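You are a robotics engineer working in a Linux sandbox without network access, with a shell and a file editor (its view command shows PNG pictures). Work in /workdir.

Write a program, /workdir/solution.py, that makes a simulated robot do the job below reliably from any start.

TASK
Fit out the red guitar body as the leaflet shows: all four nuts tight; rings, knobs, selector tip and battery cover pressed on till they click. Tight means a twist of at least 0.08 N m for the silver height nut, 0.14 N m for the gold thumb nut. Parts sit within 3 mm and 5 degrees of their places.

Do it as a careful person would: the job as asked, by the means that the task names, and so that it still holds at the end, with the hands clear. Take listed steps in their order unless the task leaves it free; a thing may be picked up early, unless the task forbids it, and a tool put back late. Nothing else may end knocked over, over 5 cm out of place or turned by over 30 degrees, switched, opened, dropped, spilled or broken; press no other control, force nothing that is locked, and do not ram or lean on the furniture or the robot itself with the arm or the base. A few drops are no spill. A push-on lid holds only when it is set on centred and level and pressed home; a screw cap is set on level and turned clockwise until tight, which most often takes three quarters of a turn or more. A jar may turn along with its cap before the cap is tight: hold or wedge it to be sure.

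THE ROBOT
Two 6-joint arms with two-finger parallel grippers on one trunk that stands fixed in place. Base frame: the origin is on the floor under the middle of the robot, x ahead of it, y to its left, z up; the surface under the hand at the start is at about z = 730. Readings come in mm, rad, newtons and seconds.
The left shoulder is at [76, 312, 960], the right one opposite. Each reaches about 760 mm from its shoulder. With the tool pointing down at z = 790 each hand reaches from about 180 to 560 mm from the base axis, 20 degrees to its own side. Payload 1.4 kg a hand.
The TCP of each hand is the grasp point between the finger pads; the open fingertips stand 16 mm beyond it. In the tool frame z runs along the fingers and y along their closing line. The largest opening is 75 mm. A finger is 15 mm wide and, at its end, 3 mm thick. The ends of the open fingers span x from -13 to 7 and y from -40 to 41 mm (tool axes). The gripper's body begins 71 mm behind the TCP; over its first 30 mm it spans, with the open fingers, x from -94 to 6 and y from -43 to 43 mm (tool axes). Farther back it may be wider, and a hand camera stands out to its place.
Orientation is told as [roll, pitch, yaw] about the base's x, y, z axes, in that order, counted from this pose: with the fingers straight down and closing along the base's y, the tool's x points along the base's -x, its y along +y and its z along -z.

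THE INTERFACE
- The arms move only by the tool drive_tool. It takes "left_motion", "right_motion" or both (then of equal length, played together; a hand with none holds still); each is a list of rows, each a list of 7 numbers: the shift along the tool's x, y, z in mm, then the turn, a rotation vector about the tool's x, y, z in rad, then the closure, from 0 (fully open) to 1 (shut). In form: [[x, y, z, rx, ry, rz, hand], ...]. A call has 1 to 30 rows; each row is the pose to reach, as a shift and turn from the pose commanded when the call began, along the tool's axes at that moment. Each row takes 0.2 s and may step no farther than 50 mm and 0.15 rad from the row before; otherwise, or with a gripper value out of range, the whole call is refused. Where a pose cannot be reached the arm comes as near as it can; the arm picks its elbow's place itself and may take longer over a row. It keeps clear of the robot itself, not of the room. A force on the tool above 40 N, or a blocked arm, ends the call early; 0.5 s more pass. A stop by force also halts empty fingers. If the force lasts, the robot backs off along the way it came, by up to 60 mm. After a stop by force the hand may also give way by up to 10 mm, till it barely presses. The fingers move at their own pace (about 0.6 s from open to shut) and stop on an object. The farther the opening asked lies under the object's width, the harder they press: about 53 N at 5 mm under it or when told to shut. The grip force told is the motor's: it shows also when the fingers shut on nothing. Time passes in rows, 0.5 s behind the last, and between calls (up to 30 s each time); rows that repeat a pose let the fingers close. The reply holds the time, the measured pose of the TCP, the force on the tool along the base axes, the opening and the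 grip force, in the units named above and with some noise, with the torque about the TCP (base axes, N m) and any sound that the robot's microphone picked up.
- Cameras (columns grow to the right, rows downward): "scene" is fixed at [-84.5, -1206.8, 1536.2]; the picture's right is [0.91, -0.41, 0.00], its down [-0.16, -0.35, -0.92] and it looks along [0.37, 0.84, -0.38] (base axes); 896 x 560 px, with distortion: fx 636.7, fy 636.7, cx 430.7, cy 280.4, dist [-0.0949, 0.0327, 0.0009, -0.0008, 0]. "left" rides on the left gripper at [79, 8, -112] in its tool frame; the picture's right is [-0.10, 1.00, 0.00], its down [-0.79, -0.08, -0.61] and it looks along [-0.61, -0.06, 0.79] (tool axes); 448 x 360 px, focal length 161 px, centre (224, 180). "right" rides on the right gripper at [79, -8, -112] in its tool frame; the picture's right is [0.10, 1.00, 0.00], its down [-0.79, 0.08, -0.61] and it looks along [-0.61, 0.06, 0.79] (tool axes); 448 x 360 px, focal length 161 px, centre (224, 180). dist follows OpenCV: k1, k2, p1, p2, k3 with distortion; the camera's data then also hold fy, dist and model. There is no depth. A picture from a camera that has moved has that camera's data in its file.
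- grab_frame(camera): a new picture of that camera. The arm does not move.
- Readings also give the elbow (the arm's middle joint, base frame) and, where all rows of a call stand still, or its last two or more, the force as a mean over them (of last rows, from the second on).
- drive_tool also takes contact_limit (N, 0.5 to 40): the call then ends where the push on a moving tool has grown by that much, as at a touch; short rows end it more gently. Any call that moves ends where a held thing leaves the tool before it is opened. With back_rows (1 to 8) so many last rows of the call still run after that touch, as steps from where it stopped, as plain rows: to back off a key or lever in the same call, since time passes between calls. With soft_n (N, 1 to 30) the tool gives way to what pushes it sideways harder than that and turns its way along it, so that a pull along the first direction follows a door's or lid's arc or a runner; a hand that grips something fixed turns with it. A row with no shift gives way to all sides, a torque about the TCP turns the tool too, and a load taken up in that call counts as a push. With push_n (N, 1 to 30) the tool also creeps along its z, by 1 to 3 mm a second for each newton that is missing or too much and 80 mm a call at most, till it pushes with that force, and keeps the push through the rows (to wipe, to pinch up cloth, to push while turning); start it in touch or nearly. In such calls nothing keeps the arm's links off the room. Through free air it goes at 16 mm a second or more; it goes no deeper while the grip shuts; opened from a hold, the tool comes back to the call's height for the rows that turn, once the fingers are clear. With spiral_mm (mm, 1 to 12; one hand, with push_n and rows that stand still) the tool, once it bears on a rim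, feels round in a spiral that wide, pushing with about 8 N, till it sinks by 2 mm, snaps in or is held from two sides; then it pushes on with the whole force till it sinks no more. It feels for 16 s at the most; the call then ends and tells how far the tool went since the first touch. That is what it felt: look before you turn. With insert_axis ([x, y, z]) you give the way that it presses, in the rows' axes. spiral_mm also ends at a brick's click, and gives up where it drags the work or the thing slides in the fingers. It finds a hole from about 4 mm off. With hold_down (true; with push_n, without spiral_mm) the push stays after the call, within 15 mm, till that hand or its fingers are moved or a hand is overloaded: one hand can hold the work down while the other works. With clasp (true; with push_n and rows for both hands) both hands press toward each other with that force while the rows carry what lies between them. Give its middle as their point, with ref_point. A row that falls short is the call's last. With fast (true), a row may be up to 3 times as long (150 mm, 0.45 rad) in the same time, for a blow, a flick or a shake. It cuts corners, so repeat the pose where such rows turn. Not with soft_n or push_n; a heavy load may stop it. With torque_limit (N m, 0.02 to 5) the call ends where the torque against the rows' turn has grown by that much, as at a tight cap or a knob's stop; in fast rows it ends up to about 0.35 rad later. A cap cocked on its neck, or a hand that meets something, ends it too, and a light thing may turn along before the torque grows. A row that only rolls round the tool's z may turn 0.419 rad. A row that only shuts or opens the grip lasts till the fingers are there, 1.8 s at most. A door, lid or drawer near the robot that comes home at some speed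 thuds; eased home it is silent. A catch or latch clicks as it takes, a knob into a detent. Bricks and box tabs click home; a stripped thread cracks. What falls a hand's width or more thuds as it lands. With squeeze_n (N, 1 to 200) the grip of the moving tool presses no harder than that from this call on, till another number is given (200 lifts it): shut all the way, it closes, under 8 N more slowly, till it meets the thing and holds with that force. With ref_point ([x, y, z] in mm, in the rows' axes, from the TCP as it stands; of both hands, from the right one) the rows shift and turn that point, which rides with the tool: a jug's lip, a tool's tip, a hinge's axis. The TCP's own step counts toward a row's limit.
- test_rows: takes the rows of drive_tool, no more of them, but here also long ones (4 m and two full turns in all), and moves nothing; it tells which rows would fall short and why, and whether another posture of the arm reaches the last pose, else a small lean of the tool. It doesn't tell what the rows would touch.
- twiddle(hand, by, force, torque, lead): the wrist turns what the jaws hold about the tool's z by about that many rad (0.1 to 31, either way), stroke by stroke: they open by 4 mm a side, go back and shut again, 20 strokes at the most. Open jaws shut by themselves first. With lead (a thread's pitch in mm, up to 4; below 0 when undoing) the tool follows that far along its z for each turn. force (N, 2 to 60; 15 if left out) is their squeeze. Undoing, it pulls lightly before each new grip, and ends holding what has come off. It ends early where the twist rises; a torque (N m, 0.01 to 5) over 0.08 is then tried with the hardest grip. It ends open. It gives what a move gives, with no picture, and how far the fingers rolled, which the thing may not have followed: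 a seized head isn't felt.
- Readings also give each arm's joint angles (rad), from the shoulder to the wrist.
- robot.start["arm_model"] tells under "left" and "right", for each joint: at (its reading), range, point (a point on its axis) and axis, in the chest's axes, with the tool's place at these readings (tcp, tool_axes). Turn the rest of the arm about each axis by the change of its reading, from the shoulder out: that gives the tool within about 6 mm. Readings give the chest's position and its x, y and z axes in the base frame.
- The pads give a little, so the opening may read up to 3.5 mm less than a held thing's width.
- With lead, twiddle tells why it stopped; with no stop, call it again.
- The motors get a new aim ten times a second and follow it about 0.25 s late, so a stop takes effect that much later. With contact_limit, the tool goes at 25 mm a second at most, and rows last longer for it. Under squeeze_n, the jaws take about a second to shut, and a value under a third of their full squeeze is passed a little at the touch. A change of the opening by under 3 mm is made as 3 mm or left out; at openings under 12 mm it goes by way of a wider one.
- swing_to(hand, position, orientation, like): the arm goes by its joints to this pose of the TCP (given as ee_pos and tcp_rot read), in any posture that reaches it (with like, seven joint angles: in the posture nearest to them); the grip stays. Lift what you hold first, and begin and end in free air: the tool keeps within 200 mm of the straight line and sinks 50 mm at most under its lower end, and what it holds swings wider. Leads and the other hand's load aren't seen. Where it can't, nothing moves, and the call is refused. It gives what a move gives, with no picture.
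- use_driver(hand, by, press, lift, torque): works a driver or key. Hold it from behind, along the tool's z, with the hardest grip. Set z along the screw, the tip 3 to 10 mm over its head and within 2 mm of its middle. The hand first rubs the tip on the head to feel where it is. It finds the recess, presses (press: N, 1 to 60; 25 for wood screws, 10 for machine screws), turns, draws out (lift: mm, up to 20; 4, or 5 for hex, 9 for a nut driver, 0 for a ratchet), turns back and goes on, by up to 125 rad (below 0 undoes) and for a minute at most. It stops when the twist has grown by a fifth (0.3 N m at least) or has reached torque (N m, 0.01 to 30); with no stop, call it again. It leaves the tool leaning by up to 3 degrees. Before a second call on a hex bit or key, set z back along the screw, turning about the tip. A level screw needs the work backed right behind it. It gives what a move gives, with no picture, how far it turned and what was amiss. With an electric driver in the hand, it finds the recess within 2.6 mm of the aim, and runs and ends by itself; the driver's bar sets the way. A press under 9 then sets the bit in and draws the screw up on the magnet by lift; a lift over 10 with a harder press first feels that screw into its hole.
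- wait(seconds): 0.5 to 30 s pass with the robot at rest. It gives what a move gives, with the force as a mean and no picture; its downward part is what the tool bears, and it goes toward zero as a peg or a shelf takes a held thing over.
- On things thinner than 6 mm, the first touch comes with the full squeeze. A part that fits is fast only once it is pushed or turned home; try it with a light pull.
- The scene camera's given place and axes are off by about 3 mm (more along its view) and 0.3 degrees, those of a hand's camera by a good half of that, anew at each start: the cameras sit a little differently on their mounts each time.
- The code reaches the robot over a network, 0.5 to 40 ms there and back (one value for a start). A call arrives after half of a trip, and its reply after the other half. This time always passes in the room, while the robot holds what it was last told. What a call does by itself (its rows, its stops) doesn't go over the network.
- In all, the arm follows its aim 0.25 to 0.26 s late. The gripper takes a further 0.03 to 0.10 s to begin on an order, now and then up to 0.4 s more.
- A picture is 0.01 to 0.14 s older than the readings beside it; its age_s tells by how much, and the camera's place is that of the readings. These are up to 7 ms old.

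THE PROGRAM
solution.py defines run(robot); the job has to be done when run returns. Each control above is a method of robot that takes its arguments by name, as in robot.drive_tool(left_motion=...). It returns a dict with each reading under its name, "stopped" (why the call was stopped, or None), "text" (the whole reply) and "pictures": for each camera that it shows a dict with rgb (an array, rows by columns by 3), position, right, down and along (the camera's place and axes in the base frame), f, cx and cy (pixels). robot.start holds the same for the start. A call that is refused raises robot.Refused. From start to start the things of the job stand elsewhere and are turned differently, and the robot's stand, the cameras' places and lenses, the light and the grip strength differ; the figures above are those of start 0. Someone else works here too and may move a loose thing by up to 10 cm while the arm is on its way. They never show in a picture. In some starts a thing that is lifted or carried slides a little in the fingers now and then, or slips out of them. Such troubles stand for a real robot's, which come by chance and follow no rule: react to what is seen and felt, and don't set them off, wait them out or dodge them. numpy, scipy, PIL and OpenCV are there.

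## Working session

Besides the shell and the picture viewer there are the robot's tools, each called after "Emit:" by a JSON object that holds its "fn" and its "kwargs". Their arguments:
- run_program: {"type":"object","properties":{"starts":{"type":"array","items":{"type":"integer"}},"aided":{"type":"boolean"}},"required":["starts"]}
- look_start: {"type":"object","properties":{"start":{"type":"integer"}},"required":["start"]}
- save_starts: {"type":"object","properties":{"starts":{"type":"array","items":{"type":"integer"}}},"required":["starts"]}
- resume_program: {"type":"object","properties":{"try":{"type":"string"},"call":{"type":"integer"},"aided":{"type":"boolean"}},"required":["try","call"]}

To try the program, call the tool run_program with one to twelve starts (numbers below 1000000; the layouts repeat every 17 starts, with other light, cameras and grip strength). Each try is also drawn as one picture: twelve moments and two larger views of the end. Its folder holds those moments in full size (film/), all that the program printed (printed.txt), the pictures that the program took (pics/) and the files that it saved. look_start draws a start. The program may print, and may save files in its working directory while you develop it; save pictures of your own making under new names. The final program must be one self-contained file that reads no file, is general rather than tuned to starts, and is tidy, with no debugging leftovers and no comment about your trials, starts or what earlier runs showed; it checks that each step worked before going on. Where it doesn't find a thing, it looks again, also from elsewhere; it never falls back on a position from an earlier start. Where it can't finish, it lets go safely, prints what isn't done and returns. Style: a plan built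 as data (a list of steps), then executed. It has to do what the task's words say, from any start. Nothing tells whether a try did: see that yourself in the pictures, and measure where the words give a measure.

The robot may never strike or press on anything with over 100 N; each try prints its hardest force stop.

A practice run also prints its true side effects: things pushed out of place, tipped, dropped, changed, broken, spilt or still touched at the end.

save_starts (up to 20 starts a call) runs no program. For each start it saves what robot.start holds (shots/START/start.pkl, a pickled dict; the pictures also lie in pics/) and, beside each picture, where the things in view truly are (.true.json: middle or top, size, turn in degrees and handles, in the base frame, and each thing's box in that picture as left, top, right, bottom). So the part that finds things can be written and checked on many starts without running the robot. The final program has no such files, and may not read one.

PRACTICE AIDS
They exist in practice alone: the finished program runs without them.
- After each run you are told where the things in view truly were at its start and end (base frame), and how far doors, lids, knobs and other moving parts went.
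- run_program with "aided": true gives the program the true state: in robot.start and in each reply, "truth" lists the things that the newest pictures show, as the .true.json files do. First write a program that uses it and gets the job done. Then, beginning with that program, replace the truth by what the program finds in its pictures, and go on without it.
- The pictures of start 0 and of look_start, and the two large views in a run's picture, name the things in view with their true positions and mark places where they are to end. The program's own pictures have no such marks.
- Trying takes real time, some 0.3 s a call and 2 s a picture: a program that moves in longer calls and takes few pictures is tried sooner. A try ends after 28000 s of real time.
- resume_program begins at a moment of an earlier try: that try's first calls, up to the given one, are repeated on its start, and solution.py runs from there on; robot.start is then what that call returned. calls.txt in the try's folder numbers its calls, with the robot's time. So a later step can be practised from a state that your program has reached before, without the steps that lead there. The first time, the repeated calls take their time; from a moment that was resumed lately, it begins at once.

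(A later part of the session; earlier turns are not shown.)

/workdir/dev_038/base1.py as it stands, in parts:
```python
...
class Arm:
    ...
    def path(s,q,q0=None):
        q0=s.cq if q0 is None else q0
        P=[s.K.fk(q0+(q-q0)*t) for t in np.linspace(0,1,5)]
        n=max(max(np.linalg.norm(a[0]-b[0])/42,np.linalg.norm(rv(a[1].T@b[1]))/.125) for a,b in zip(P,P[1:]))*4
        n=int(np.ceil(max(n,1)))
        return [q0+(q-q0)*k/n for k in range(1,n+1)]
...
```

```bash
cd /workdir; for r in 034_start175 035_start192 036_start209 037_start226 038_start243; do echo "== $r"; awk '/^thumb nut/{n++} n==2{print} /^silver pickup/{exit}' runs/$r/say.txt | grep -v -E "turned|miss \[.*w |dab|load|sink" | sed 's/  */ /g' | cut -c1-170 | head -28; done
```

```text
== 034_start175
thumb nut t 1719 call 787 real 1153 cpu 96
 seen [0.23] [0.81] [-360. -203.1 -37.6] T90 err [-0.4 -0. 0.4] trueT 90
 plan 11.8 take 1.0 onward 1.6 stops 63
 TROUBLE the arm was stopped on its way | left hand out of reach, approached as far as the arm can: row 13 (row 13: the arm would meet the robot's body; short by 5.0 mm a
 seen [0.28] [0.84] [-359.8 -203. -37.6] T90 err [-0.1 0.1 0.4] trueT 90
 plan 13.7 take 1.2 onward 1.6 stops 63
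 seen [0.28, 0.92] [0.82, 0.74] [-359.8 -202.7 -37.9] T93 err [-0.1 0.4 0.1] trueT 90
 left tilt 29 final False opening 33 miss [-0.5 -0.5 -1.4]
 width 19.4 of 21.0
 heard: thud | stopped in row 6 (left hand): the held thing l
 TROUBLE the arm was stopped on its way | heard: thud | stopped in row 6 (left hand): the held thing left the tool; the commanded pose is now the measured one
 ring has moved from [-438.3 89.4 -32. ] to [-432.8 86.5 -32. ]
 seen [0.41] [0.68] [-436. -155.4 -37.6] T90 err [-0.3 -1.3 0.4] trueT 90
 plan 14.6 take 2.3 onward 1.6 stops 63
 seen [0.41, 0.38] [0.68, 0.75] [-435.8 -155.2 -37.6] T90 err [-0.2 -1.1 0.4] trueT 90
 left tilt 27 final False opening 39 miss [1.1 0.9 0.1]
 width 18.6 of 21.0
 put at [-186. -144. -36.] tilt 47 slant 20 lift 0.0 miss [1.7 1.2 2.5]
 seen [1.15] [0.83] [-186.9 -149.9 -30. ] T0 err [-0.2 0.2 0. ] trueT 0
 plan 2.9 take 1.3 onward 1.6 stops 0
 seen [1.12, 1.19] [0.83, 0.86] [-186.9 -150.2 -30. ] T0 err [-0.3 -0.1 0. ] trueT 0
 left tilt 0 final True opening 39 miss [0.6 0.5 1. ]
 width 19.4 of 21.0
 fitting at tilt 1 lift 0.0
 then 1.3
 inspect 0.70/0.70 found 39/39 like 1.20 off [-0.1 0.5 0.1 0. -0. -0. ] true [-126.7 -41.1 28. ] yaw -65.0 T 0
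 strokes left tilt 8 turn 180
silver pickup t 2248 call 1010 real 1511 cpu 154
== 035_start192
thumb nut t 1629 call 744 real 1274 cpu 126
 seen [0.25] [0.76] [-359.8 -202.6 -38.4] T93 err [-0.1 0.5 -0.4] trueT 90
 plan 12.0 take 1.1 onward 1.6 stops 63
 seen [0.2, 0.8] [0.72, 0.77] [-359.8 -202.7 -37.6] T90 err [-0.1 0.4 0.4] trueT 90
 left tilt 23 final False opening 39 miss [0. 1.5 1. ]
 width 18.2 of 21.0
 put at [-240. -138. -36.] tilt 40 slant -28 lift 0.0 miss [-0.7 0.3 1.3]
 seen [1.09] [0.83] [-240.2 -138.6 -30. ] T0 err [-1.5 -0.5 0. ] trueT 0
 plan 3.0 take 1.3 onward 1.6 stops 0
 seen [1.09, 1.09] [0.81, 0.85] [-240.2 -138.7 -30. ] T0 err [-1.6 -0.6 0. ] trueT 0
 left tilt 0 final True opening 39 miss [ 0.1 -0.4 0.9]
 width 19.8 of 21.0
 fitting at tilt 1 lift 0.0
 then 1.4
 inspect 0.70/0.72 found 39/39 like 1.05 off [ 0.2 0.4 -0.1 -0. 0. 0. ] true [-126.7 -40.1 28. ] yaw -93.0 T 0
 strokes left tilt 8 turn 180
silver pickup t 2142 call 963 real 1581 cpu 155
== 036_start209
thumb nut t 1809 call 823 real 1520 cpu 170
 seen [0.25] [0.77] [-359.8 -203.2 -37.6] T90 err [-0.2 -0.1 0.4] trueT 90
 plan 11.8 take 1.0 onward 1.6 stops 63
 TROUBLE the arm was stopped on its way | left hand out of reach, approached as far as the arm can: row 13 (row 13: the arm would meet the robot's body; short by 5.0 mm a
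 seen [0.2] [0.76] [-359.7 -203.1 -37.6] T90 err [-0. 0. 0.4] trueT 90
 plan 13.6 take 1.2 onward 1.6 stops 63
 seen [0.17, 0.9] [0.72, 0.65] [-359.9 -202.9 -37.6] T90 err [-0.3 0.2 0.4] trueT 90
 left tilt 27 final False opening 36 miss [-0.1 -0.2 -0.4]
 width 19.4 of 21.0
 put at [-186. -144. -36.] tilt 40 slant -28 lift 0.0 miss [-0. 1.5 3.6]
 seen [1.15] [0.82] [-185.2 -143.2 -30. ] T0 err [-0.6 -0.1 0. ] trueT 0
 plan 3.0 take 1.3 onward 1.6 stops 0
 seen [1.15, 0.94] [0.82, 0.73] [-185.3 -143.3 -30. ] T0 err [-0.7 -0.2 0. ] trueT 0
 left tilt 0 final True opening 39 miss [-0.6 0.5 -0.5]
 width 19.2 of 21.0
 fitting at tilt 2 lift 0.0
 then 1.0
 inspect 0.63/0.63 found 34/34 like 0.71 off [ 0.7 0.2 0. 0. 0. -0. ] true [-124.7 -39.1 28. ] yaw 61.0 T 0
 strokes left tilt 8 turn 180
silver pickup t 2294 call 1034 real 1893 cpu 205
== 037_start226
thumb nut t 1662 call 768 real 1285 cpu 144
 seen [0.16] [0.77] [-359.7 -203.4 -37.6] T90 err [-0.1 -0.3 0.4] trueT 90
 plan 11.8 take 1.0 onward 1.6 stops 63
 TROUBLE the arm was stopped on its way | left hand out of reach, approached as far as the arm can: row 13 (row 13: the arm would meet the robot's body; short by 4.0 mm a
 seen [0.22] [0.76] [-359.7 -203.3 -37.6] T90 err [-0.1 -0.2 0.4] trueT 90
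 plan 13.6 take 1.2 onward 1.6 stops 63
 seen [0.22, 1.0] [0.73, 0.64] [-359.6 -203. -36.9] T94 err [0.1 0.1 1.1] trueT 90
 left tilt 30 final False opening 39 miss [-0.8 1.5 1.3]
 width 19.1 of 21.0
 put at [-186. -144. -36.] tilt 40 slant -28 lift 0.0 miss [-0.3 1.8 2.8]
 seen [1.13] [0.76] [-187. -143.7 -30. ] T0 err [-0.4 -0.6 0. ] trueT 0
 plan 3.0 take 1.3 onward 1.6 stops 0
 seen [1.11, 0.83] [0.74, 0.62] [-186.6 -143.8 -30. ] T0 err [ 0. -0.7 0. ] trueT 0
 left tilt 0 final True opening 39 miss [0.2 1.8 0.6]
 width 18.5 of 21.0
 fitting at tilt 2 lift 0.0
 then 1.1
 inspect 0.54/0.60 found 29/32 like 1.03 off [-1.4 -0.6 -0.1 -0. -0. -0.1] true [-125.7 -38.1 28. ] yaw 58.0 T 0
 strokes left tilt 8 turn 180
silver pickup t 2138 call 975 real 1628 cpu 180
== 038_start243
```

```bash
cd /workdir; grep -H -A3 "slide by" runs/03[4-7]_*/say.txt | grep -v miss | grep -E "slide by|seen" | sed 's/runs\///; s/\/say.txt//; s/  */ /g' | cut -c1-120 | head -70; for s in 1004 1008; do echo == $s; cat runs/039_start$s/printed.txt; awk '{printf "%s", ($3=="grab_frame"? "P": $3=="drive_tool"? "." : substr($3,1,1))}' runs/039_start$s/calls.txt | fold -w 150; echo; tail -2 runs/039_start$s/calls.txt; done
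```

```text
034_start183: slide by [70. 0. 0.] right tilt 46
034_start183- seen [0.73] [0.83] [131.7 171.7 -38.4] T51 err [-0.6 -0.2 3.6] trueT 90
034_start186: slide by [-34.6 -20. 0. ] left tilt 27
035_start194: slide by [ 5.5 -9.5 0. ] left tilt 2
035_start194- seen [1.11] [0.83] [-248.5 -202.1 -41.5] T0 err [-0.9 0. 0.5] trueT 0
035_start194: slide by [-3. -5.2 0. ] left tilt 0
035_start194- seen [1.16] [0.83] [-248.2 -203.9 -41.5] T0 err [0.5 0.2 0.5] trueT 0
036_start206: slide by [ -0. -20. 0.] left tilt 6
036_start206- seen [1.45] [0.77] [ 7. -145. -27.5] T0 err [0.6 0.1 0.5] trueT 0
037_start211: slide by [ -0. -11. 0.] left tilt 0
037_start211- seen [1.21] [0.85] [-254.1 -205.5 -41.5] T0 err [-0.5 -0.4 0.5] trueT 0
037_start228: slide by [ -0. -11. 0.] left tilt 0
037_start228- seen [1.15] [0.77] [-253. -206. -41.5] T0 err [-0.3 0.1 0.5] trueT 0
037_start229: slide by [ -0. -40. 0.] left tilt 39
037_start229: slide by [-20. -34.6 0. ] left tilt 16
037_start229: slide by [ -0. -150. 0.] left tilt 14
037_start229: slide by [0. 6. 0.] left tilt 1
037_start229- seen [-0.01] [0.81] [-229.5 -140.5 -29. ] T90 err [-0.9 0.6 0. ] trueT 90
037_start229: slide by [ -0. -40. 0.] left tilt 4
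== 1004
Stopped: at step 3 of the leaflet, no way was found to take the thumb nut.
Not done: thumb nut, silver pickup, black pickup, ring, ring, battery, selector, control plate, battery cover, selector tip, knob, knob
ssssssssssssssssssssssssssssssssssssssssssssssssssssssssssssssssssssssssssssssssssssssssssssssssssssssssssssssssssssssssssssssssssssssssssssssssssssss
ssssssssssssssssssssssssssssssssssssssssssssssssssssssssssssssssssssssssssssssssssssssssssssssssssssssssssssssssssssssssssssssssssssssssssssssssssssss
ssssssssssssssssssssssssssssssssssssssssssssssssssssssssssssssssssssssssssssssssssssssssssssssssssssssssssssssssssssssssssssssssssssssssssssssssssssss
ssssssssssssssssssssssssssssssssssssssssssssssssssssssssssssssssssssssssssssssssssssssssssssssssssssssssssssssssssssssssssssssssssssssssssssssssssssss
ssssssssssssssssssssssssssssssssssssssssssssssssssssssssssssssssssssssssssssssssssssssssssssssssssssssssssssssssssssssssssssssssssssssssssssssssssssss
ssssssssssssssssssssssssssssssssssssssssssssssssssssssssssssssssssssssssssssssssssssssssssssssssssssssssssssssssssssssssssssssssssssssssssssssssssssss
ssssssssssssssssssssssssssssssssssssssssssssssssssssssssssssssssssssssssssssssssssssssssssssssssssssssssssssssssssssssssssssssssssssssssssssssssssssss
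ssssssssssssssssssssssssssssssssssssssssssssssssssssssssssssssssssssssssssssssssssssssssssssssssssssssssssssssssssssssssssssssssssssssssssssssssssssss
ssssssssssssssssssssssssssssssssssssssssssssssssssssssssssssssssssssssssssssssssssssssssssssssssssssssssssssssssssssssssssssssssssssssssssssssssssssss
sssssssssssssssssssss
1370 2992.2 s drive_tool
1371 2992.9 s swing_to
== 1008
Stopped: at step 3 of the leaflet, no way was found to take the thumb nut.
Not done: thumb nut, silver pickup, black pickup, ring, ring, battery, selector, control plate, battery cover, selector tip, knob, knob
ssssssssssssssssssssssssssssssssssssssssssssssssssssssssssssssssssssssssssssssssssssssssssssssssssssssssssssssssssssssssssssssssssssssssssssssssssssss
ssssssssssssssssssssssssssssssssssssssssssssssssssssssssssssssssssssssssssssssssssssssssssssssssssssssssssssssssssssssssssssssssssssssssssssssssssssss
ssssssssssssssssssssssssssssssssssssssssssssssssssssssssssssssssssssssssssssssssssssssssssssssssssssssssssssssssssssssssssssssssssssssssssssssssssssss
ssssssssssssssssssssssssssssssssssssssssssssssssssssssssssssssssssssssssssssssssssssssssssssssssssssssssssssssssssssssssssssssssssssssssssssssssssssss
ssssssssssssssssssssssssssssssssssssssssssssssssssssssssssssssssssssssssssssssssssssssssssssssssssssssssssssssssssssssssssssssssssssssssssssssssssssss
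ssssssssssssssssssssssssssssssssssssssssssssssssssssssssssssssssssssssssssssssssssssssssssssssssssssssssssssssssssssssssssssssssssssssssssssssssssssss
ssssssssssssssssssssssssssssssssssssssssssssssssssssssssssssssssssssssssssssssssssssssssssssssssssssssssssssssssssssssssssssssssssssssssssssssssssssss
sssssssssssssssssssssssssssssssssssssssssssssssssssssssssssssssssssssssssssssssssss
1132 2482.4 s drive_tool
1133 2483.1 s swing_to
```

```bash
cd /workdir; cat dev/45_hand.py; cat dev/50_body.py; cat runs/039_start1008/pics/$(ls runs/039_start1008/pics | grep json | tail -3 | head -1)
```

```text
# ---------------------------------------------------------------- driving a hand

SAFE_Z = 56.0  # over the body's top face, nothing of the job stands this high
PARKED = np.array([-0.75, 0.05, 1.75, 1.35, 1.57, 0.0])
SHAKE = np.array([1, 1, -1, 1, 1, 1])  # the joints swing so that they move the tool little
MILD = np.repeat([1.15, -1.05, 0.92, -0.8], 2)  # a shake's rows, in shares of the joints' friction
THOROUGH = np.repeat([1.35, -1.24, 1.13, -1.02, 0.91, -0.8], 2)
MOST_STRAIN = np.array([0.21, 0.125])  # how far (rad) the shoulder and the wrist can be strained before they stall
HAND_CORNERS = np.array([[x, y, z] for x, z in ((7, 16), (-6, 16), (-94, -71), (100, -100)) for y in (-40, 40)], float)


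class Trouble(Exception):
    """A step did not go as it should."""


class Hand:
    """One arm with its gripper and camera. Poses are the true ones, in the guitar body's frame."""

    def __init__(self, robot, side):
        self.robot, self.side = robot, side
        self.geometry = Geometry(robot.start, side)
        self.chain = self.geometry.chain
        self.opening, self.load = FULL_OPENING, None
        self.hold = self.grasp = None  # the load's pose in the tool's frame: as last seen, and as it was taken
        self.clicks, self.ground = 0, None
        self.bias = np.eye(4)  # what the last picture added to the pose that the geometry gives
        self.take(robot.start)
        self.aim, self.trim, self.backlash = self.q, np.zeros(6), 0.0

    def take(self, reply):
        self.reply = reply
        self.q = self.chain.inverse(read_pose(reply, self.side))
        self.width = reply[self.side + "_width"]
        self.listen(reply)

    def listen(self, reply):
        heard = str(reply.get("heard"))
        self.clicks += ("snap" in heard or "click" in heard) - ("pop" in heard)
        note(tag="text", text=extra(reply.get("text", "")))

    @property
    def lag(self):
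        """How far each joint trails its command; for the first, to which side its play is taken up."""
        return np.r_[self.backlash, (self.aim - self.q)[1:]]

    @property
    def lead(self):
        """What has to be added to the joints' commands so that they rest where they should."""
        return self.trim - DROOP * self.chain.gravity(self.q) / STIFFNESS

    @property
    def pose(self):
        return self.bias @ self.geometry.tool(self.q, self.lag)

    @property
    def shoulder(self):
        return apply(inv(self.geometry.body), self.chain.shoulder)

    def joints(self, goal):
        """The joint angles for a pose; at the end of the arm's reach the tool leans a little to get there."""
        axis = unit(cross(goal[:3, 3] - self.shoulder, Z))
        for lean in np.arange(0, 0.3, 0.005):
            q = self.geometry.joints(inv(self.bias) @ nudge(goal, np.r_[0, 0, 0, lean * axis]))
            if q[2] > 0.49 and self.chain.room(q) > -0.1:
                return np.clip(q, self.chain.low + 0.035, self.chain.high - 0.035)
        raise Trouble("a pose was out of reach")

    def play(self, path, **options):
        """Run through these joint angles, one a row. False if the robot stopped on the way."""
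        closure = 1 - self.opening / FULL_OPENING
        for i in range(0, len(path), 24):
            back = inv(self.chain.forward(self.aim))
            steps = [back @ self.chain.forward(q) for q in path[i:i + 24]]
            rows = [[*T[:3, 3].tolist(), *rotvec(T[:3, :3]).tolist(), closure] for T in steps]
            try:
                self.take(self.robot.drive_tool(**{self.side + "_motion": rows}, **options))
            except self.robot.Refused as refusal:
                raise Trouble("a move was refused") from refusal
            self.aim = path[i + len(rows) - 1]
            self.backlash = np.interp(self.aim[0] - self.q[0], [-0.005, -0.003, 0.003, 0.005], [-0.006, 0, 0, 0.006])
            if self.reply["stopped"] or "out of reach" in self.reply["text"]:
                self.relax()
                return False
        return True

    def relax(self):
        """Command the pose that the hand is in, so that it presses on nothing."""
        self.aim, side = self.q, self.side
        with contextlib.suppress(self.robot.Refused):
            self.take(self.robot.swing_to(hand=side, position=self.reply[side + "_ee_pos"],
                                          orientation=self.reply[side + "_tcp_rot"],
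                                          like=self.reply[side + "_joint angles"]))

    def grip(self, opening, **options):
        """Set the fingers. If something stops them as they open, they back off, lest they wedge in it."""
        before, self.opening = self.width, float(np.clip(opening, 0, FULL_OPENING))
        self.play([self.aim], **options)
        if self.width < self.opening - 2:
            say(f"    fingers blocked at {self.width} of {self.opening:.1f}")
            self.opening = max(self.width - 5, (before + self.width) / 2)
            self.play([self.aim])

    def paced(self, path, step=40.0, turn=0.11):
        """Commands that lead along a path of joint angles in spite of the friction, with a gentle start and end."""
        path = np.array([self.q, *path])
        poses = [self.chain.forward(q) for q in path]
        moves = np.array([twist_to(a, b) for a, b in zip(poses, poses[1:])])
        cost = np.maximum(np.linalg.norm(moves[:, :3], axis=1) / step, np.linalg.norm(moves[:, 3:], axis=1) / turn)
        done = np.r_[0, np.cumsum(cost + 1e-6)]
        n = int(np.ceil(done[-1])) + 1
        share = np.cumsum(np.minimum(np.minimum(np.arange(n) + 0.5, n - 0.5 - np.arange(n)), 1))
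        rows = np.array([np.interp(np.r_[0, share] / share[-1] * done[-1], done, column) for column in path.T]).T
        return [q + self.lead + self.chain.friction(q) * np.clip(move / 0.01, -1, 1)
                for q, move in zip(rows[1:], np.diff(rows, axis=0))]

    def line(self, start, goal, n=6):
        twist = twist_to(start, goal)
        return [self.joints(nudge(start, twist * t)) for t in np.linspace(0, 1, n + 1)[1:]]

    def lowest(self, T):
        load = [] if self.load is None else [apply(self.hold, self.load.kind.corners)]
        return apply(T, np.vstack([HAND_CORNERS, *load]))[:, 2].min()

    def headroom(self, T, floor=SAFE_Z):
        """How far the hand at this pose stays over a floor and over the things that stand fixed on the bench."""
        above = self.ground.clearance(self.geometry, T[None], self.opening)[1, 0] if self.ground else np.inf
        return min(self.lowest(T) - floor, above)

    def travel(self, goal, rest=2):
        """Go through free air, high over the work; the goal is a pose or joint angles."""
        far = goal.ndim == 1 or np.linalg.norm(twist_to(self.pose, goal) * [1, 1, 0, 60, 60, 60]) > 30
        if far:
            self.bias = np.eye(4)
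        end, path = goal if goal.ndim == 1 else self.joints(goal), []
        for q in np.linspace(self.q, end, 13 * far):
            T = self.geometry.tool(q)
            with contextlib.suppress(Trouble):
                path.append(q if self.headroom(T) > 0 else self.joints(raised(T, -self.headroom(T))))
        if not self.play(self.in_rows(self.paced(path + [end]) + [end + self.lead] * rest)):
            raise Trouble("the arm was stopped on its way")
        if far and rest:
            self.relax()

    def rise(self, height):
        self.glide(raised(self.pose, height), shake=(), step=8)

    def glide(self, goal, force=None, shake=MILD, step=5.0):
        """Go straight to a pose, leading the joints by their friction, and shake them to rest; gives the miss."""
        start = self.pose
        way = twist_to(start, goal)
        n = int(max(np.linalg.norm(way[:3]) / step, np.linalg.norm(way[3:]) / 0.06)) + 1
        line = np.array([self.q, *self.line(start, goal, n)])
        friction = self.chain.friction(line[-1])
        path = list(line[1:] + friction * np.clip(np.diff(line, axis=0) * n / 0.002, -1, 1))
        path += [line[-1] + share * SHAKE * friction for share in (*shake, 0)] if len(shake) else path[-1:] * 2
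        if not self.play(self.in_rows(np.array(path) + self.lead + (0 if force is None else self.strain(force)))):
            raise Trouble("the hand was stopped")
        return twist_to(goal, self.pose)

    def settle(self, goal, within=0.8):
        """Come to rest on a pose in free air, learning what the joints fall short by."""
        for slack in (1, 1.15, 1.3, 1.5, 2):
            miss = self.glide(goal, shake=THOROUGH, step=10)
            limit = 0.5 * self.chain.friction(self.q)
            self.trim = np.clip(self.trim + 0.2 * (self.joints(goal) - self.q), -limit, limit)
            if np.linalg.norm(miss[:3] * [1, 1, 0.4]) < slack * within:
                break

    def come_down(self, goal, height, within):
        """Go down to a pose from over it, anew if the hand misses it; gives the miss."""
        for attempt in range(4):
            if attempt or np.linalg.norm(twist_to(goal, self.pose) * [1, 1, 0, 40, 40, 40]) > 2 * within:
                self.settle(raised(goal, height), within)
            miss = self.glide(goal)[:3]
            if np.linalg.norm(miss) > within + 0.5:
                miss = self.glide(goal, shake=1.15 * MILD)[:3]
            if np.linalg.norm(miss) < within + 1.5:
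                break
        return miss

    def rates(self):
        """How the TCP moves with each joint."""
        return self.geometry.body[:3, :3].T @ self.chain.jacobian(self.q)[:3]

    def dip(self, depth):
        """Go down (or up) a little by the shoulder alone, which alone keeps its line in spite of the friction."""
        turn, aim = -depth / self.rates()[2, 1], self.aim.copy()
        aim[1] = (self.q + self.lead + np.sign(turn) * self.chain.friction(self.q))[1]
        if not self.play([aim + share * turn * np.eye(6)[1] for share in np.linspace(0, 1, int(abs(depth) / 2.5) + 2)]):
            raise Trouble("the hand was stopped")

    def over(self, goal, height):
        """The pose from which a dip by this height ends on the goal."""
        way = self.rates()[:, 1]
        return frame(goal[:3, 3] + way * height / way[2], goal[:3, :3])

    def circle(self, start, centre, turn, force=0.0):
        """Turn the tool about the upright line through the centre; gives the twist that it is left with."""
        n = int(abs(turn) / 0.11) + 1
        line = np.array([self.joints(about(centre, t) @ start) for t in np.linspace(0, turn, n + 1)])
        friction = np.array([self.chain.friction(q) for q in line])
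        path = line + friction * np.clip(np.gradient(line, axis=0) * n / abs(turn) / 0.04, -1, 1) + self.lead
        if force:
            path += [self.strain(-force * Z, apply(inv(start), centre), q) for q in line]
        if not self.play(self.in_rows([*path, path[-1]])):
            raise Trouble("the hand was stopped in a turn")
        return self.reply[self.side + "_wrist_torque"][2]

    def wiggle(self, force=2.0, size=3.0, rows=12):
        """Push down with the shoulder and the elbow, and stir the wrist so that the load slides into a hole."""
        strain, friction = self.strain(-force * Z), self.chain.friction(self.q)
        aim = self.q + self.lead + strain + friction * np.sign(strain) * [0, 1, 0, 0, 0, 0]
        turns = np.arange(rows) * np.pi / 2.5
        stir = size * np.sin(np.linspace(0.5, np.pi, rows))[:, None] ** 0.5 * 0.8 * friction
        stir *= np.c_[np.zeros((rows, 3)), np.cos(turns), np.sin(turns), 0.7 * np.cos(1.6 * turns)]
        self.play(self.in_rows(aim + stir))

    def strain(self, force, point=None, q=None):
        """How far each joint's command has to lead so that a point of the tool pushes with this force."""
        q = self.q if q is None else q
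        point = point if point is not None else np.zeros(3) if self.load is None else self.hold[:3, 3]
        jacobian = self.chain.jacobian(q, apply(self.chain.forward(q), point))[:3]
        return jacobian.T @ (self.geometry.body[:3, :3] @ force) / (1000 * STIFFNESS)

    def pushing(self, force, point):
        """The strain for a downward push, which leans toward the forearm as far as the weak wrist needs it."""
        straight, aside = self.strain(-force * Z, point), np.array([self.strain(way, point) for way in (X, Y)])
        excess = straight[3:5] - np.clip(straight[3:5], -MOST_STRAIN[1], MOST_STRAIN[1])
        strain = straight - np.linalg.solve(aside[:, 3:5].T, excess) @ aside
        return strain * min(1, MOST_STRAIN[0] / np.abs(strain[:3]).max())

    def press(self, most, point=None):
        """Push down harder and harder, up to this force or till there is a click, and ease off."""
        rest, last, clicks = self.q + self.lead, self.pushing(2, point), self.clicks
        for force in np.arange(14, most + 1, 6):
            strain = self.pushing(force, point)
            if not self.play(self.in_rows([*(rest + np.linspace(last, strain, 5)[1:]), rest + strain, rest + strain])):
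                say(f"    press {force} stopped {last_stop()}")
                return
            last = strain
            say(f"    press {force} {reading(self)} strain {strain * 100}")
            if self.clicks > clicks:
                break
        self.play(self.in_rows(rest + np.linspace(last, self.pushing(2, point), 6)[1:]))
        say(f"    eased {reading(self)}")

    def in_rows(self, path):
        """The path, with steps that are too long for a row cut up."""
        rows, last = [], self.aim
        for q in path:
            move = twist_to(self.chain.forward(last), self.chain.forward(q))
            n = int(max(np.linalg.norm(move[:3]) / 42, np.linalg.norm(move[3:]) / 0.13)) + 1
            rows += list(np.linspace(last, q, n + 1)[1:])
            last = q
        return rows

    def look(self):
        reply = self.robot.grab_frame(camera=self.side)
        picture = reply["pictures"][self.side]
        self.listen(reply)
        self.bias = np.eye(4)
        T = self.pose
        pieces = hand_pieces(self.width) + ([(self.load.kind.shape, self.hold)] if self.load else [])
        view = View(picture, T @ self.geometry.mount, [(shape, T @ local) for shape, local in pieces])
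        view.tool = T
        note(tag="view", view=view)
        return view

    def align(self, view, marks):
        """Put the hand and its picture into the frame of marks that were seen at this pose."""
        self.bias = inv(marks)
        view.move(self.bias)

    def gaze(self, target, distance, tilt, turn=0.0, lean=0.0):
        """The tool pose from which the camera sees the target clear of the fingers."""
        out = target - self.shoulder
        R = rot(np.arctan2(out[1], out[0]) * Z) @ rot(lean * X) @ rot(-tilt * Y) @ rot(turn * Z) @ DOWN
        return frame(target - R @ (self.geometry.mount[:3, 3] + distance * unit(np.array([-0.17, 0, 1]))), R)

    def reachable_gaze(self, target, distance, tilt=0.0, turn=0.0, lean=0.0, floor=SAFE_Z):
        """The gaze nearest to the one asked that the arm can take, or None."""
        for more in (0, 0.15, -0.15, 0.3, -0.3, 0.45, 0.6, 0.75, 0.9):
            for farther in (0, 25, 50, 80):
                T = self.gaze(target, distance + farther, tilt + more, turn, lean)
                if self.chain.room(self.geometry.rough_joints(T)) > 0.08 and self.headroom(T, floor) > 0:
                    return T
        return None

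    def sees(self, T, points):
        """Whether the camera at this tool pose sees these points past the body and the open fingers."""
        eye = apply(T, self.geometry.mount[:3, 3])
        screens = FIXTURES + [(shape, T @ local) for shape, local in hand_pieces(FULL_OPENING)]
        return not any(shape.blocks(apply(inv(pose), points), apply(inv(pose), eye)).any() for shape, pose in screens)

    def peek(self, gaze, target, n=150000):
        """The gaze, or if the body hides the target from there, a pose that is turned in any way and sees round it."""
        if self.sees(gaze, target[None]):
            return gaze
        R, mount = Rotation.from_quat(RANDOM.normal(size=(n, 4))).as_matrix(), self.geometry.mount
        rays = np.c_[RANDOM.uniform(-0.8, 0.8, (n, 2)), np.ones(n)]
        sights = RANDOM.uniform(150, 300, (n, 1)) * unit(rays)
        T = np.tile(np.eye(4), (n, 1, 1))
        T[:, :3, :3], T[:, :3, 3] = R, target - (R @ apply(mount, sights)[..., None])[..., 0]
        usable = (R[:, 2, 2] < -0.2) & (T[:, 2, 3] > SAFE_Z) & (self.chain.room(self.geometry.rough_joints(T)) > 0.08)
        order = np.argsort(np.linalg.norm(sights, axis=1) * np.linalg.norm(rays, axis=1) ** 0.5)
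        spots = target + np.array([0 * X, 25 * X, -25 * X])
        nearest = T[order[usable[order]][:2000]]
        return next((pose for pose in nearest if self.sees(pose, spots) and self.headroom(pose, 10) > 30), gaze)


# ---------------------------------------------------------------- finding the guitar body

BODY_VIEWS = ((510, 0, 330), (510, 0, 260), (500, 150, 330), (500, -150, 330), (400, 0, 380), (620, 0, 380))


def spot_body(view):
    """The pose of the red body's outline in a picture, in the frame of the camera's pose."""
    cell, half = 4.0, 52
    rgb = view.pixels
    red = np.where((rgb[..., 0] > 1.7 * rgb[..., 1:].max(2)) & (rgb[..., 0] > 45), 1, -1).astype(np.float32)
    xs, ys = np.meshgrid(np.arange(50, 1000, cell), np.arange(-550, 550, cell))
    ground = np.stack([xs, ys, np.full_like(xs, BODY_Z)], -1)
    plan = sample(red, view.project(ground)[0]) * view.shows(ground.reshape(-1, 3)).reshape(xs.shape)
    best = (0, None)
    for yaw in np.arange(72) * np.pi / 36:
        outline = (OUTLINE @ rot(yaw * Z)[:2, :2].T / cell + half).round().astype(np.int32)
        stencil = cv2.polylines(np.zeros((2 * half + 1,) * 2, np.float32), [outline], True, -1, 9)
        match = cv2.matchTemplate(plan.astype(np.float32), cv2.fillPoly(stencil, [outline], 1), cv2.TM_CCORR)
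        _, score, _, (i, j) = cv2.minMaxLoc(match)
        if score / np.abs(stencil).sum() > best[0]:
            best = (score / np.abs(stencil).sum(), frame(ground[j + half, i + half], rot(yaw * Z)))
    return best[1] if best[0] > 0.3 else None


def learn_from(hand, view, marks, screens=FIXTURES, on_body=False):
    """Fit the board's marks or the body's to a picture, and let the arm learn from it.

    Gives the marks' pose, or None if they were not made out.
    """
    geometry = hand.geometry
    expected = geometry.marks(on_body)

    def fitted(stride, reaches, n=1):
        cov = geometry.doubt(hand.q, hand.lag, on_body=on_body) + spread([stride, stride, 0], [0, 0, stride / 300])
        steps = set(stride * np.arange(-n, n + 1))
        shifts = itertools.product(steps, steps, {-stride, 0, stride})
        starts = [frame([x, y, 0], rot(turn / 170 * Z)) @ expected for x, y, turn in shifts]
        return max((fit([view], marks, T, cov, reaches, expected, screens) for T in starts), key=lambda r: r.found)

    result = fitted(0 if geometry.lessons else 12, (8, 6, 4, 3, 2) if geometry.lessons < 10 else (5, 3, 2))
    if geometry.lessons and result.score < 0.5 and result.amount > 60:
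        wider = fitted(7, (5, 3, 2), 2)
        say(f"    wider {result.score:.2f} {wider.score:.2f} {wider.pose[:3, 3]}")
        if wider.score > result.score + 0.2:
            result = wider
            geometry.loosen(4, 2)
    note(tag="marks", score=result.score, amount=result.amount, pose=inv(expected) @ result.pose, play=on_body)
    if result.score < 0.5 or result.amount < (20 if geometry.lessons else 90):
        return None
    geometry.learn(hand.q, hand.lag, view.pose, result, on_body)
    change = hand.pose @ inv(view.tool)
    view.move(change)
    return change @ result.pose


def find_body(hand, marks):
    """Look for the body from one place after another, until its pockets are made out."""
    def view_of(x, y, distance):
        goal = hand.reachable_gaze(np.array([x, y, 0.0]), distance, 0.3)
        if goal is None:
            raise Trouble("a view was out of reach")
        hand.travel(goal, 4)
        return hand.look()

    for place in BODY_VIEWS:
        with contextlib.suppress(Trouble):
            hand.geometry.reset(frame([0, 0, BODY_Z]))
            view = view_of(*place)
            view.move(hand.geometry.body)
            body = spot_body(view)
            if body is not None:
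                hand.geometry.reset(body)
                if learn_from(hand, view_of(-20, 0, 240), marks) is not None:
                    return
    raise Trouble("the guitar body was not found")
{"position": [469.2, 113.1, 972.4], "right": [-0.3021, 0.9235, -0.2365], "down": [0.5123, 0.3664, 0.7767], "along": [0.8039, 0.1134, -0.5838], "f": 161.4, "cx": 224.0, "cy": 180.0, "age_s": 0.022}
```

```bash
cd /workdir; cat > tmp/mont.py <<'EOF'
import sys,glob,cv2,numpy as np,re,os
run,a,b=sys.argv[1],int(sys.argv[2]),int(sys.argv[3]); step=int(sys.argv[4]) if len(sys.argv)>4 else 1
fs=sorted((int(os.path.basename(f).split('_')[0]),f) for f in glob.glob(f'/workdir/runs/{run}/pics/*.png'))
print(len(fs),[n for n,f in fs][-70:])
fs=[(n,f) for n,f in fs if a<=n<=b][::step][:30]
ims=[]
for n,f in fs:
    im=cv2.resize(cv2.imread(f),(299,240),interpolation=cv2.INTER_AREA); cv2.putText(im,os.path.basename(f)[:-4],(3,14),0,0.5,(0,255,255),1); ims.append(im)
while len(ims)%6: ims.append(ims[0]*0)
cv2.imwrite('/workdir/tmp/m.png',np.vstack([np.hstack(ims[i:i+6]) for i in range(0,len(ims),6)]))
EOF
python3 tmp/mont.py 039_start1008 0 100000 | cut -c1-600; grep -c grab runs/039_start1008/calls.txt; awk '{printf "%s", ($4=="grab_frame"? "P": $4=="drive_tool"? "." : substr($4,1,1))}' runs/039_start1008/calls.txt | fold -w 100 | cat -n; echo;  awk '{printf "%s", ($4=="grab_frame"? "P": $4=="drive_tool"? "." : substr($4,1,1))}' runs/039_start1004/calls.txt | fold -w 100 | cat -n
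```

```text
163 [743, 766, 789, 811, 834, 857, 879, 910, 920, 931, 934, 937, 940, 943, 953, 956, 959, 962, 965, 973, 976, 979, 983, 986, 989, 998, 1001, 1004, 1007, 1018, 1021, 1024, 1028, 1032, 1035, 1044, 1047, 1050, 1053, 1056, 1059, 1068, 1071, 1074, 1082, 1085, 1088, 1092, 1104, 1107, 1110, 1115, 1126, 1130, 1133, 1141, 1144, 1148, 1151, 1161, 1163, 1166, 1169, 1172, 1175, 1184, 1187, 1190, 1193, 1197]
160
     1	..s.sP.sP.sP.sP.sP.sP.sP.sP.sP.sP.sP.sP.sP.sP.s.sP.sP.sP.sP.sP.sP.sP.sP.sP.sP.sP.sP.sP.sP..sP.sP....
     2	.P.sP.P....P......P........s...P.sP.......................P......................P..................
     3	...P......................P......................P......................P...........................
     4	..P.......sP.sP.....P..sP.P......P.....P........s...P..sP............................P..............
     5	.............P...........................P...............................P......P.......sP.sP....P.s
     6	P..P.........P.sP.sP.......P.sP.P.......P.sP.sP....P.sP...P......P.....P....P......P........P.......
     7	P......P.....P....P........P........P.....P........P.............s.P............P.sP................
     8	......P.....................P.....................P.....................P.....................P.....
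     9	................P.............................P.........P.........sP.sP.sP.sP.sP.......sP.sP.sP.sP.s
    10	P.......P.sP.sPs..P.sP.sP...s...P.sP.sP.sP....s....sP.sP.sP..sP..sP.sP......sP.sP.sP.sP.sP.sP...s...
    11	sP.sP.sP...s...P.sP.sP..sP....s....sP.sP.sP...sP.........sP..sP.sP..s...sP.sP.sP.sP........sP.P.sP.s
    12	P.sP.sP.......sP.sP.sP.sPs..P.s.s
     1	..s.sP.sP.sP.sP.sP.sP.sP.sP.sP.sP.sP.sP.sP.sP.s.sP.sP.sP.sP.sP.sP.sP.sP.sP.sP.sP.sP.sP.sP..sP.sP....
     2	P.sP.P.......P...sP.....s.......s........s..P.....s........s.......s..P.....s........s.......s..P...
     3	..s.......s........s..P......s.......s........s..P......s.......s.........P.....s.......s.......s..P
     4	.....s.......s...........s..P........sP.sP....P.sP.P....P........s...P.sP.....................P.....
     5	s................P......................P.....................P.....................P...............
     6	...........P......P.......sP..sP....s...sP.sP.sP....P.sP....P......P.sP.sP..............P.sP..P.....
     7	..P.sP.sP.......P.sP.P....P......P.......P....P..........P.sP............s.........P................
     8	.....P......................P......................P............s.........P.....................P...
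     9	.........s..............s..P...........P.........sP.sP....P.ss...sP.sP.sP.sP.sP.sP.sP.sP...sP.sP.sP.
    10	sP.sP.sP.sP.sP.sP.sP.sP..sP.sP.sP.sP.......P.sP.sP.sP.sP.......P.sP.sP.........s...P.sP.sP..sP......
    11	.sP..sP.sP.sP..sP.......sP..sP.sP.sP..sP.......sP..sPs..sP.sP.sP.sP.......sP.sP.sP.sP..sP......sP..s
    12	P.sP.sP.sP..sP.........sPs..sP.sP..sP.sP.P.sP.sP.......P.sP.sP.sP.sP....ss...sP.sP.sP..sP.......sP..
    13	sP.sP.sP.sP.sP.......sP.sP.sP..sP......sP..sPs..sP.sP.sP.sP.sP.......sP.sP.sP.sP......P.P.sP.sP.sP.s
    14	P........sPs..P.sP.sP.sP.......sP.P.sP.sP.sP.sP.sP.sP......P.Ps..sP.s.s
```

Emit:
{"fn": "save_starts", "kwargs": {"starts": [1004,1008]}}

```text
shots/1004: start.pkl, pics/000_scene.true.json, pics/000_right.true.json, pics/000_left.true.json
shots/1008: start.pkl, pics/000_scene.true.json, pics/000_right.true.json, pics/000_left.true.json
```

```bash
cd /workdir; python3 tmp/mont.py 039_start1008 920 1075 >/dev/null; cat dev/40_arm.py | sed -n 95,196p; cat lib.py | head -50
```

```text
def camera_pose(picture):
    axes = np.c_[picture["right"], picture["down"], picture["along"]]
    return frame(picture["position"], rot(rotvec(axes)))


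class Geometry:
    """Where a hand and its camera truly are over the board, given what the motors read.

    The unknowns are the pose of the robot's base, each joint's offset and sag, the first joint's play, the tool's
    seat and the body's shift between its pegs. They are learnt from sightings of the body and the board.
    """

    SPREAD = np.r_[0.01, [0.03] * 2, [0.05] * 3, 0.002, 0.002, 0.008, 0.01, 0.1,
                   [0.3] * 3, [0.002] * 3, 0.3, 0.3, 0.001]
    USUAL = np.r_[np.zeros(6), 0.001, 0, 0.01, 0.02, -0.5, np.zeros(9)]
    BASE_SPREAD = np.array([30, 30, 3, 0.01, 0.01, 0.1])

    def __init__(self, start, side):
        self.chain = Chain(start, side)
        self.mount = inv(read_pose(start, side)) @ camera_pose(start["pictures"][side])
        self.mount[:3, 3] = 79, 7.7 * self.chain.mirror, -112.4
        self.reset(frame([0, 0, BODY_Z]))

    def reset(self, body):
        """Start anew from a rough pose of the body in the base frame."""
        self.body, self.errors, self.lessons = body, self.USUAL, 0
        self.cov = np.diag(np.r_[self.BASE_SPREAD, self.SPREAD] ** 2)
        self.loosen(0, 0)

    def loosen(self, board, body):
        """Sum up the sightings so far, and allow that the board, and the body on it, have since moved about so far."""
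        self.cov[:6, :6] += spread([board, board, 0], [0, 0, board / 400])
        self.cov[-3:, -3:] += np.diag([body, body, body / 170]) ** 2
        self.prior, self.sightings = (self.body, self.errors, np.linalg.inv(self.cov)), []

    def basis(self, q, lag):
        return np.c_[np.eye(6), np.diag(self.chain.gravity(q))[:, 1:5], np.eye(6)[:, 0] * lag]

    def true_joints(self, q, lag):
        return q - FLEX * lag + self.basis(q, lag) @ self.errors[:11]

    def seat(self):
        return frame(self.errors[11:14], rot(self.errors[14:17]))

    def marks(self, on_body):
        """The pose of the body's marks, or of the board's."""
        return frame([*self.errors[17:19], 0], rot(self.errors[19] * Z)) if on_body else np.eye(4)

    def tool(self, q, lag=0.0):
        return inv(self.body) @ self.chain.forward(self.true_joints(q, lag)) @ self.seat()

    def rough_joints(self, goals):
        """About the readings for each of these tool poses; NaN where the arm can't take it."""
        T = self.body @ goals
        return np.where(self.chain.clear(T)[..., None] > 8, self.chain.inverse(T) - self.errors[:6], np.nan)

    def joints(self, goal):
        """The readings at which the tool is truly at the goal."""
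        q = self.chain.inverse(self.body @ goal @ inv(self.seat()))
        return q - self.basis(q - self.errors[:6], 0.0) @ self.errors[:11] if np.isfinite(q).all() else q

    def slope(self, q, lag, origin=np.zeros(3), on_body=False):
        """How the unknowns move a frame at this origin that rides with the hand, over the board or over the body."""
        basis, T = self.basis(q, lag), self.tool(q, lag)
        back = np.kron(np.eye(2), self.body[:3, :3].T)
        joints = back @ self.chain.jacobian(self.true_joints(q, lag), apply(self.body, origin))
        seat = carry(T[:3, 3], origin) @ np.kron(np.eye(2), T[:3, :3])
        wobble = joints * [8e-4, 8e-4, 8e-4, 2e-3, 2e-3, 2e-3]
        away = -carry(np.zeros(3), origin)
        rates = np.c_[away @ back, joints @ basis, seat, away[:, [0, 1, 5]] * on_body]
        return rates, wobble @ wobble.T + spread(0.2, 5e-4)

    def doubt(self, q, lag, origin=np.zeros(3), on_body=False):
        """The covariance of where the hand's camera sees a frame at the origin."""
        J, noise = self.slope(q, lag, origin, on_body)
        return J @ self.cov @ J.T + noise

    def learn(self, q, lag, camera, result, on_body):
        """Take in a fit of marks to a picture that was taken to be from this camera pose."""
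        weight = result.information @ np.linalg.inv(np.eye(6) + self.slope(q, lag)[1] @ result.information)
        self.sightings.append((q, lag, inv(camera) @ result.pose, weight, on_body))
        self.lessons += 1
        for _ in range(2):
            body, errors, A = self.prior
            b = A @ np.r_[twist_to(self.body, body), errors - self.errors]
            for q, lag, seen, weight, on_body in self.sightings:
                miss = twist_to(self.marks(on_body), self.tool(q, lag) @ self.mount @ seen)
                J = self.slope(q, lag, on_body=on_body)[0]
                weight = weight / max(1, miss @ weight @ miss / 12) ** 0.5
                A, b = A + J.T @ weight @ J, b - J.T @ weight @ miss
            self.cov = np.linalg.inv(A)
            step = self.cov @ b
            self.body, self.errors = nudge(self.body, step[:6]), self.errors + step[6:]

    def fit_mount(self, pictures, width):
        """Find the camera's place on the hand from the outline of the open fingers."""
        pieces = [(shape.outline_only(), T) for shape, T in hand_pieces(width)[:2]]
        views = [View(picture, self.mount) for picture in pictures]
        result = fit(views, pieces, np.eye(4), spread(1.7, 0.002), (7, 5, 3, 2))
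        if result.score > 0.5:
            self.mount = inv(result.pose) @ self.mount
import build,pickle,inspect,time,glob,sys
exec(compile(build.source(),'<lib>','exec'))
from tools import montage
from scipy.spatial import cKDTree
np.set_printoptions(suppress=True,precision=2,linewidth=200)
def campose(pic): return frame(pic['position'],rot(rotvec(np.c_[pic['right'],pic['down'],pic['along']])))
def defaults(f): return {k:v.default for k,v in inspect.signature(f).parameters.items() if isinstance(v.default,float)}
def aspieces(p): return [(p,np.eye(4))] if isinstance(p,Shape) else p
def refine(make,params,groups,its=4,sd=2.,reach=2,verbose=True,fixed=()):
    "groups: dicts views,pose,cov,prior,screens,arg"
    P=dict(params); keys=[k for k in P if k not in fixed]
    for it in range(its):
        A=np.eye(len(keys))/sd**2; b=np.array([(params[k]-P[k]) for k in keys])/sd**2; sc=[]; cache={}
        for g in groups:
            arg=g.get('arg',())
            if arg not in cache:
                base=aspieces(make(*arg,**P)); pts=lambda pc:np.vstack([apply(T,s.edges[:,:3]) for s,T in pc]); p0=pts(base); D=[]
                for k in keys:
                    p1=pts(aspieces(make(*arg,**{**P,k:P[k]+.01}))); d=(p1[cKDTree(p1).query(p0)[1]]-p0)/.01; d[np.linalg.norm(d,axis=1)>6]=0; D.append(d)
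                cache[arg]=(base,cKDTree(p0),np.stack(D,-1))
            base,tree,D=cache[arg]
            r=fit(g['views'],base,g['pose'],g['cov'],(3,2),g['prior'],g.get('screens',())); g['pose']=r.pose; g['score']=r.score; sc.append(r.score)
            ev=[e for e in (edge_evidence(v,base,r.pose,reach,g.get('screens',())) for v in g['views']) if e is not None]
            if not ev or r.score<g.get('least',.15): continue
            pt,sl,w,off,st=(np.concatenate(x) for x in zip(*ev))
            J=np.einsum('ni,nik->nk',sl[:,:3]@r.pose[:3,:3],D[tree.query(apply(inv(r.pose),pt))[1]])
            m=st*np.exp(-.5*(off/(.5*reach))**2); sh=m/(m.sum(1,keepdims=True)+.1); W=w*sh.sum(1); y=w*(sh*off).sum(1)
            S=np.linalg.inv(g['cov']); App=sl.T@(sl*W[:,None])+S; Apk=sl.T@(J*W[:,None]); bp=sl.T@y+S@twist_to(r.pose,g['prior'])
            K=np.linalg.solve(App,Apk); A+=J.T@(J*W[:,None])-Apk.T@K; b+=J.T@y-K.T@bp
        d=np.linalg.solve(A,b)
        for k,x in zip(keys,d): P[k]+=float(x)
    if verbose: print('score %.3f'%np.mean(sc),', '.join('%s=%.1f'%(k,P[k]) for k in keys),'| last step %.2f'%np.abs(d).max())
    return P
def draw(view,pieces,T,im=None,s=3,col=(0,255,0),screens=()):
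    if im is None: im=cv2.resize(view.rgb[...,::-1],None,fx=s,fy=s,interpolation=cv2.INTER_CUBIC)
    for sh,L in aspieces(pieces):
        e=sh.seen_from(apply(inv(T@L),view.eye)); p=apply(T@L,e[:,:3]); p=p[view.shows(p,2,screens)]
        for u in (view.project(p)[0]+.5)*s-.5: cv2.circle(im,(int(u[0]*16),int(u[1]*16)),10,col,-1,cv2.LINE_AA,4)
    return im
def cut(im,view,p,r,s=3,out=None):
    u=(view.project(np.array(p,float))[0]+.5)*s
    o=cv2.getRectSubPix(im,(int(2*r*s),)*2,(float(u[0]),float(u[1])))[::-1,::-1].copy()
    return cv2.resize(o,(out,out),interpolation=cv2.INTER_AREA) if out else o
say=note=lambda *a,**k:None
extra=reading=lambda *a:''
```

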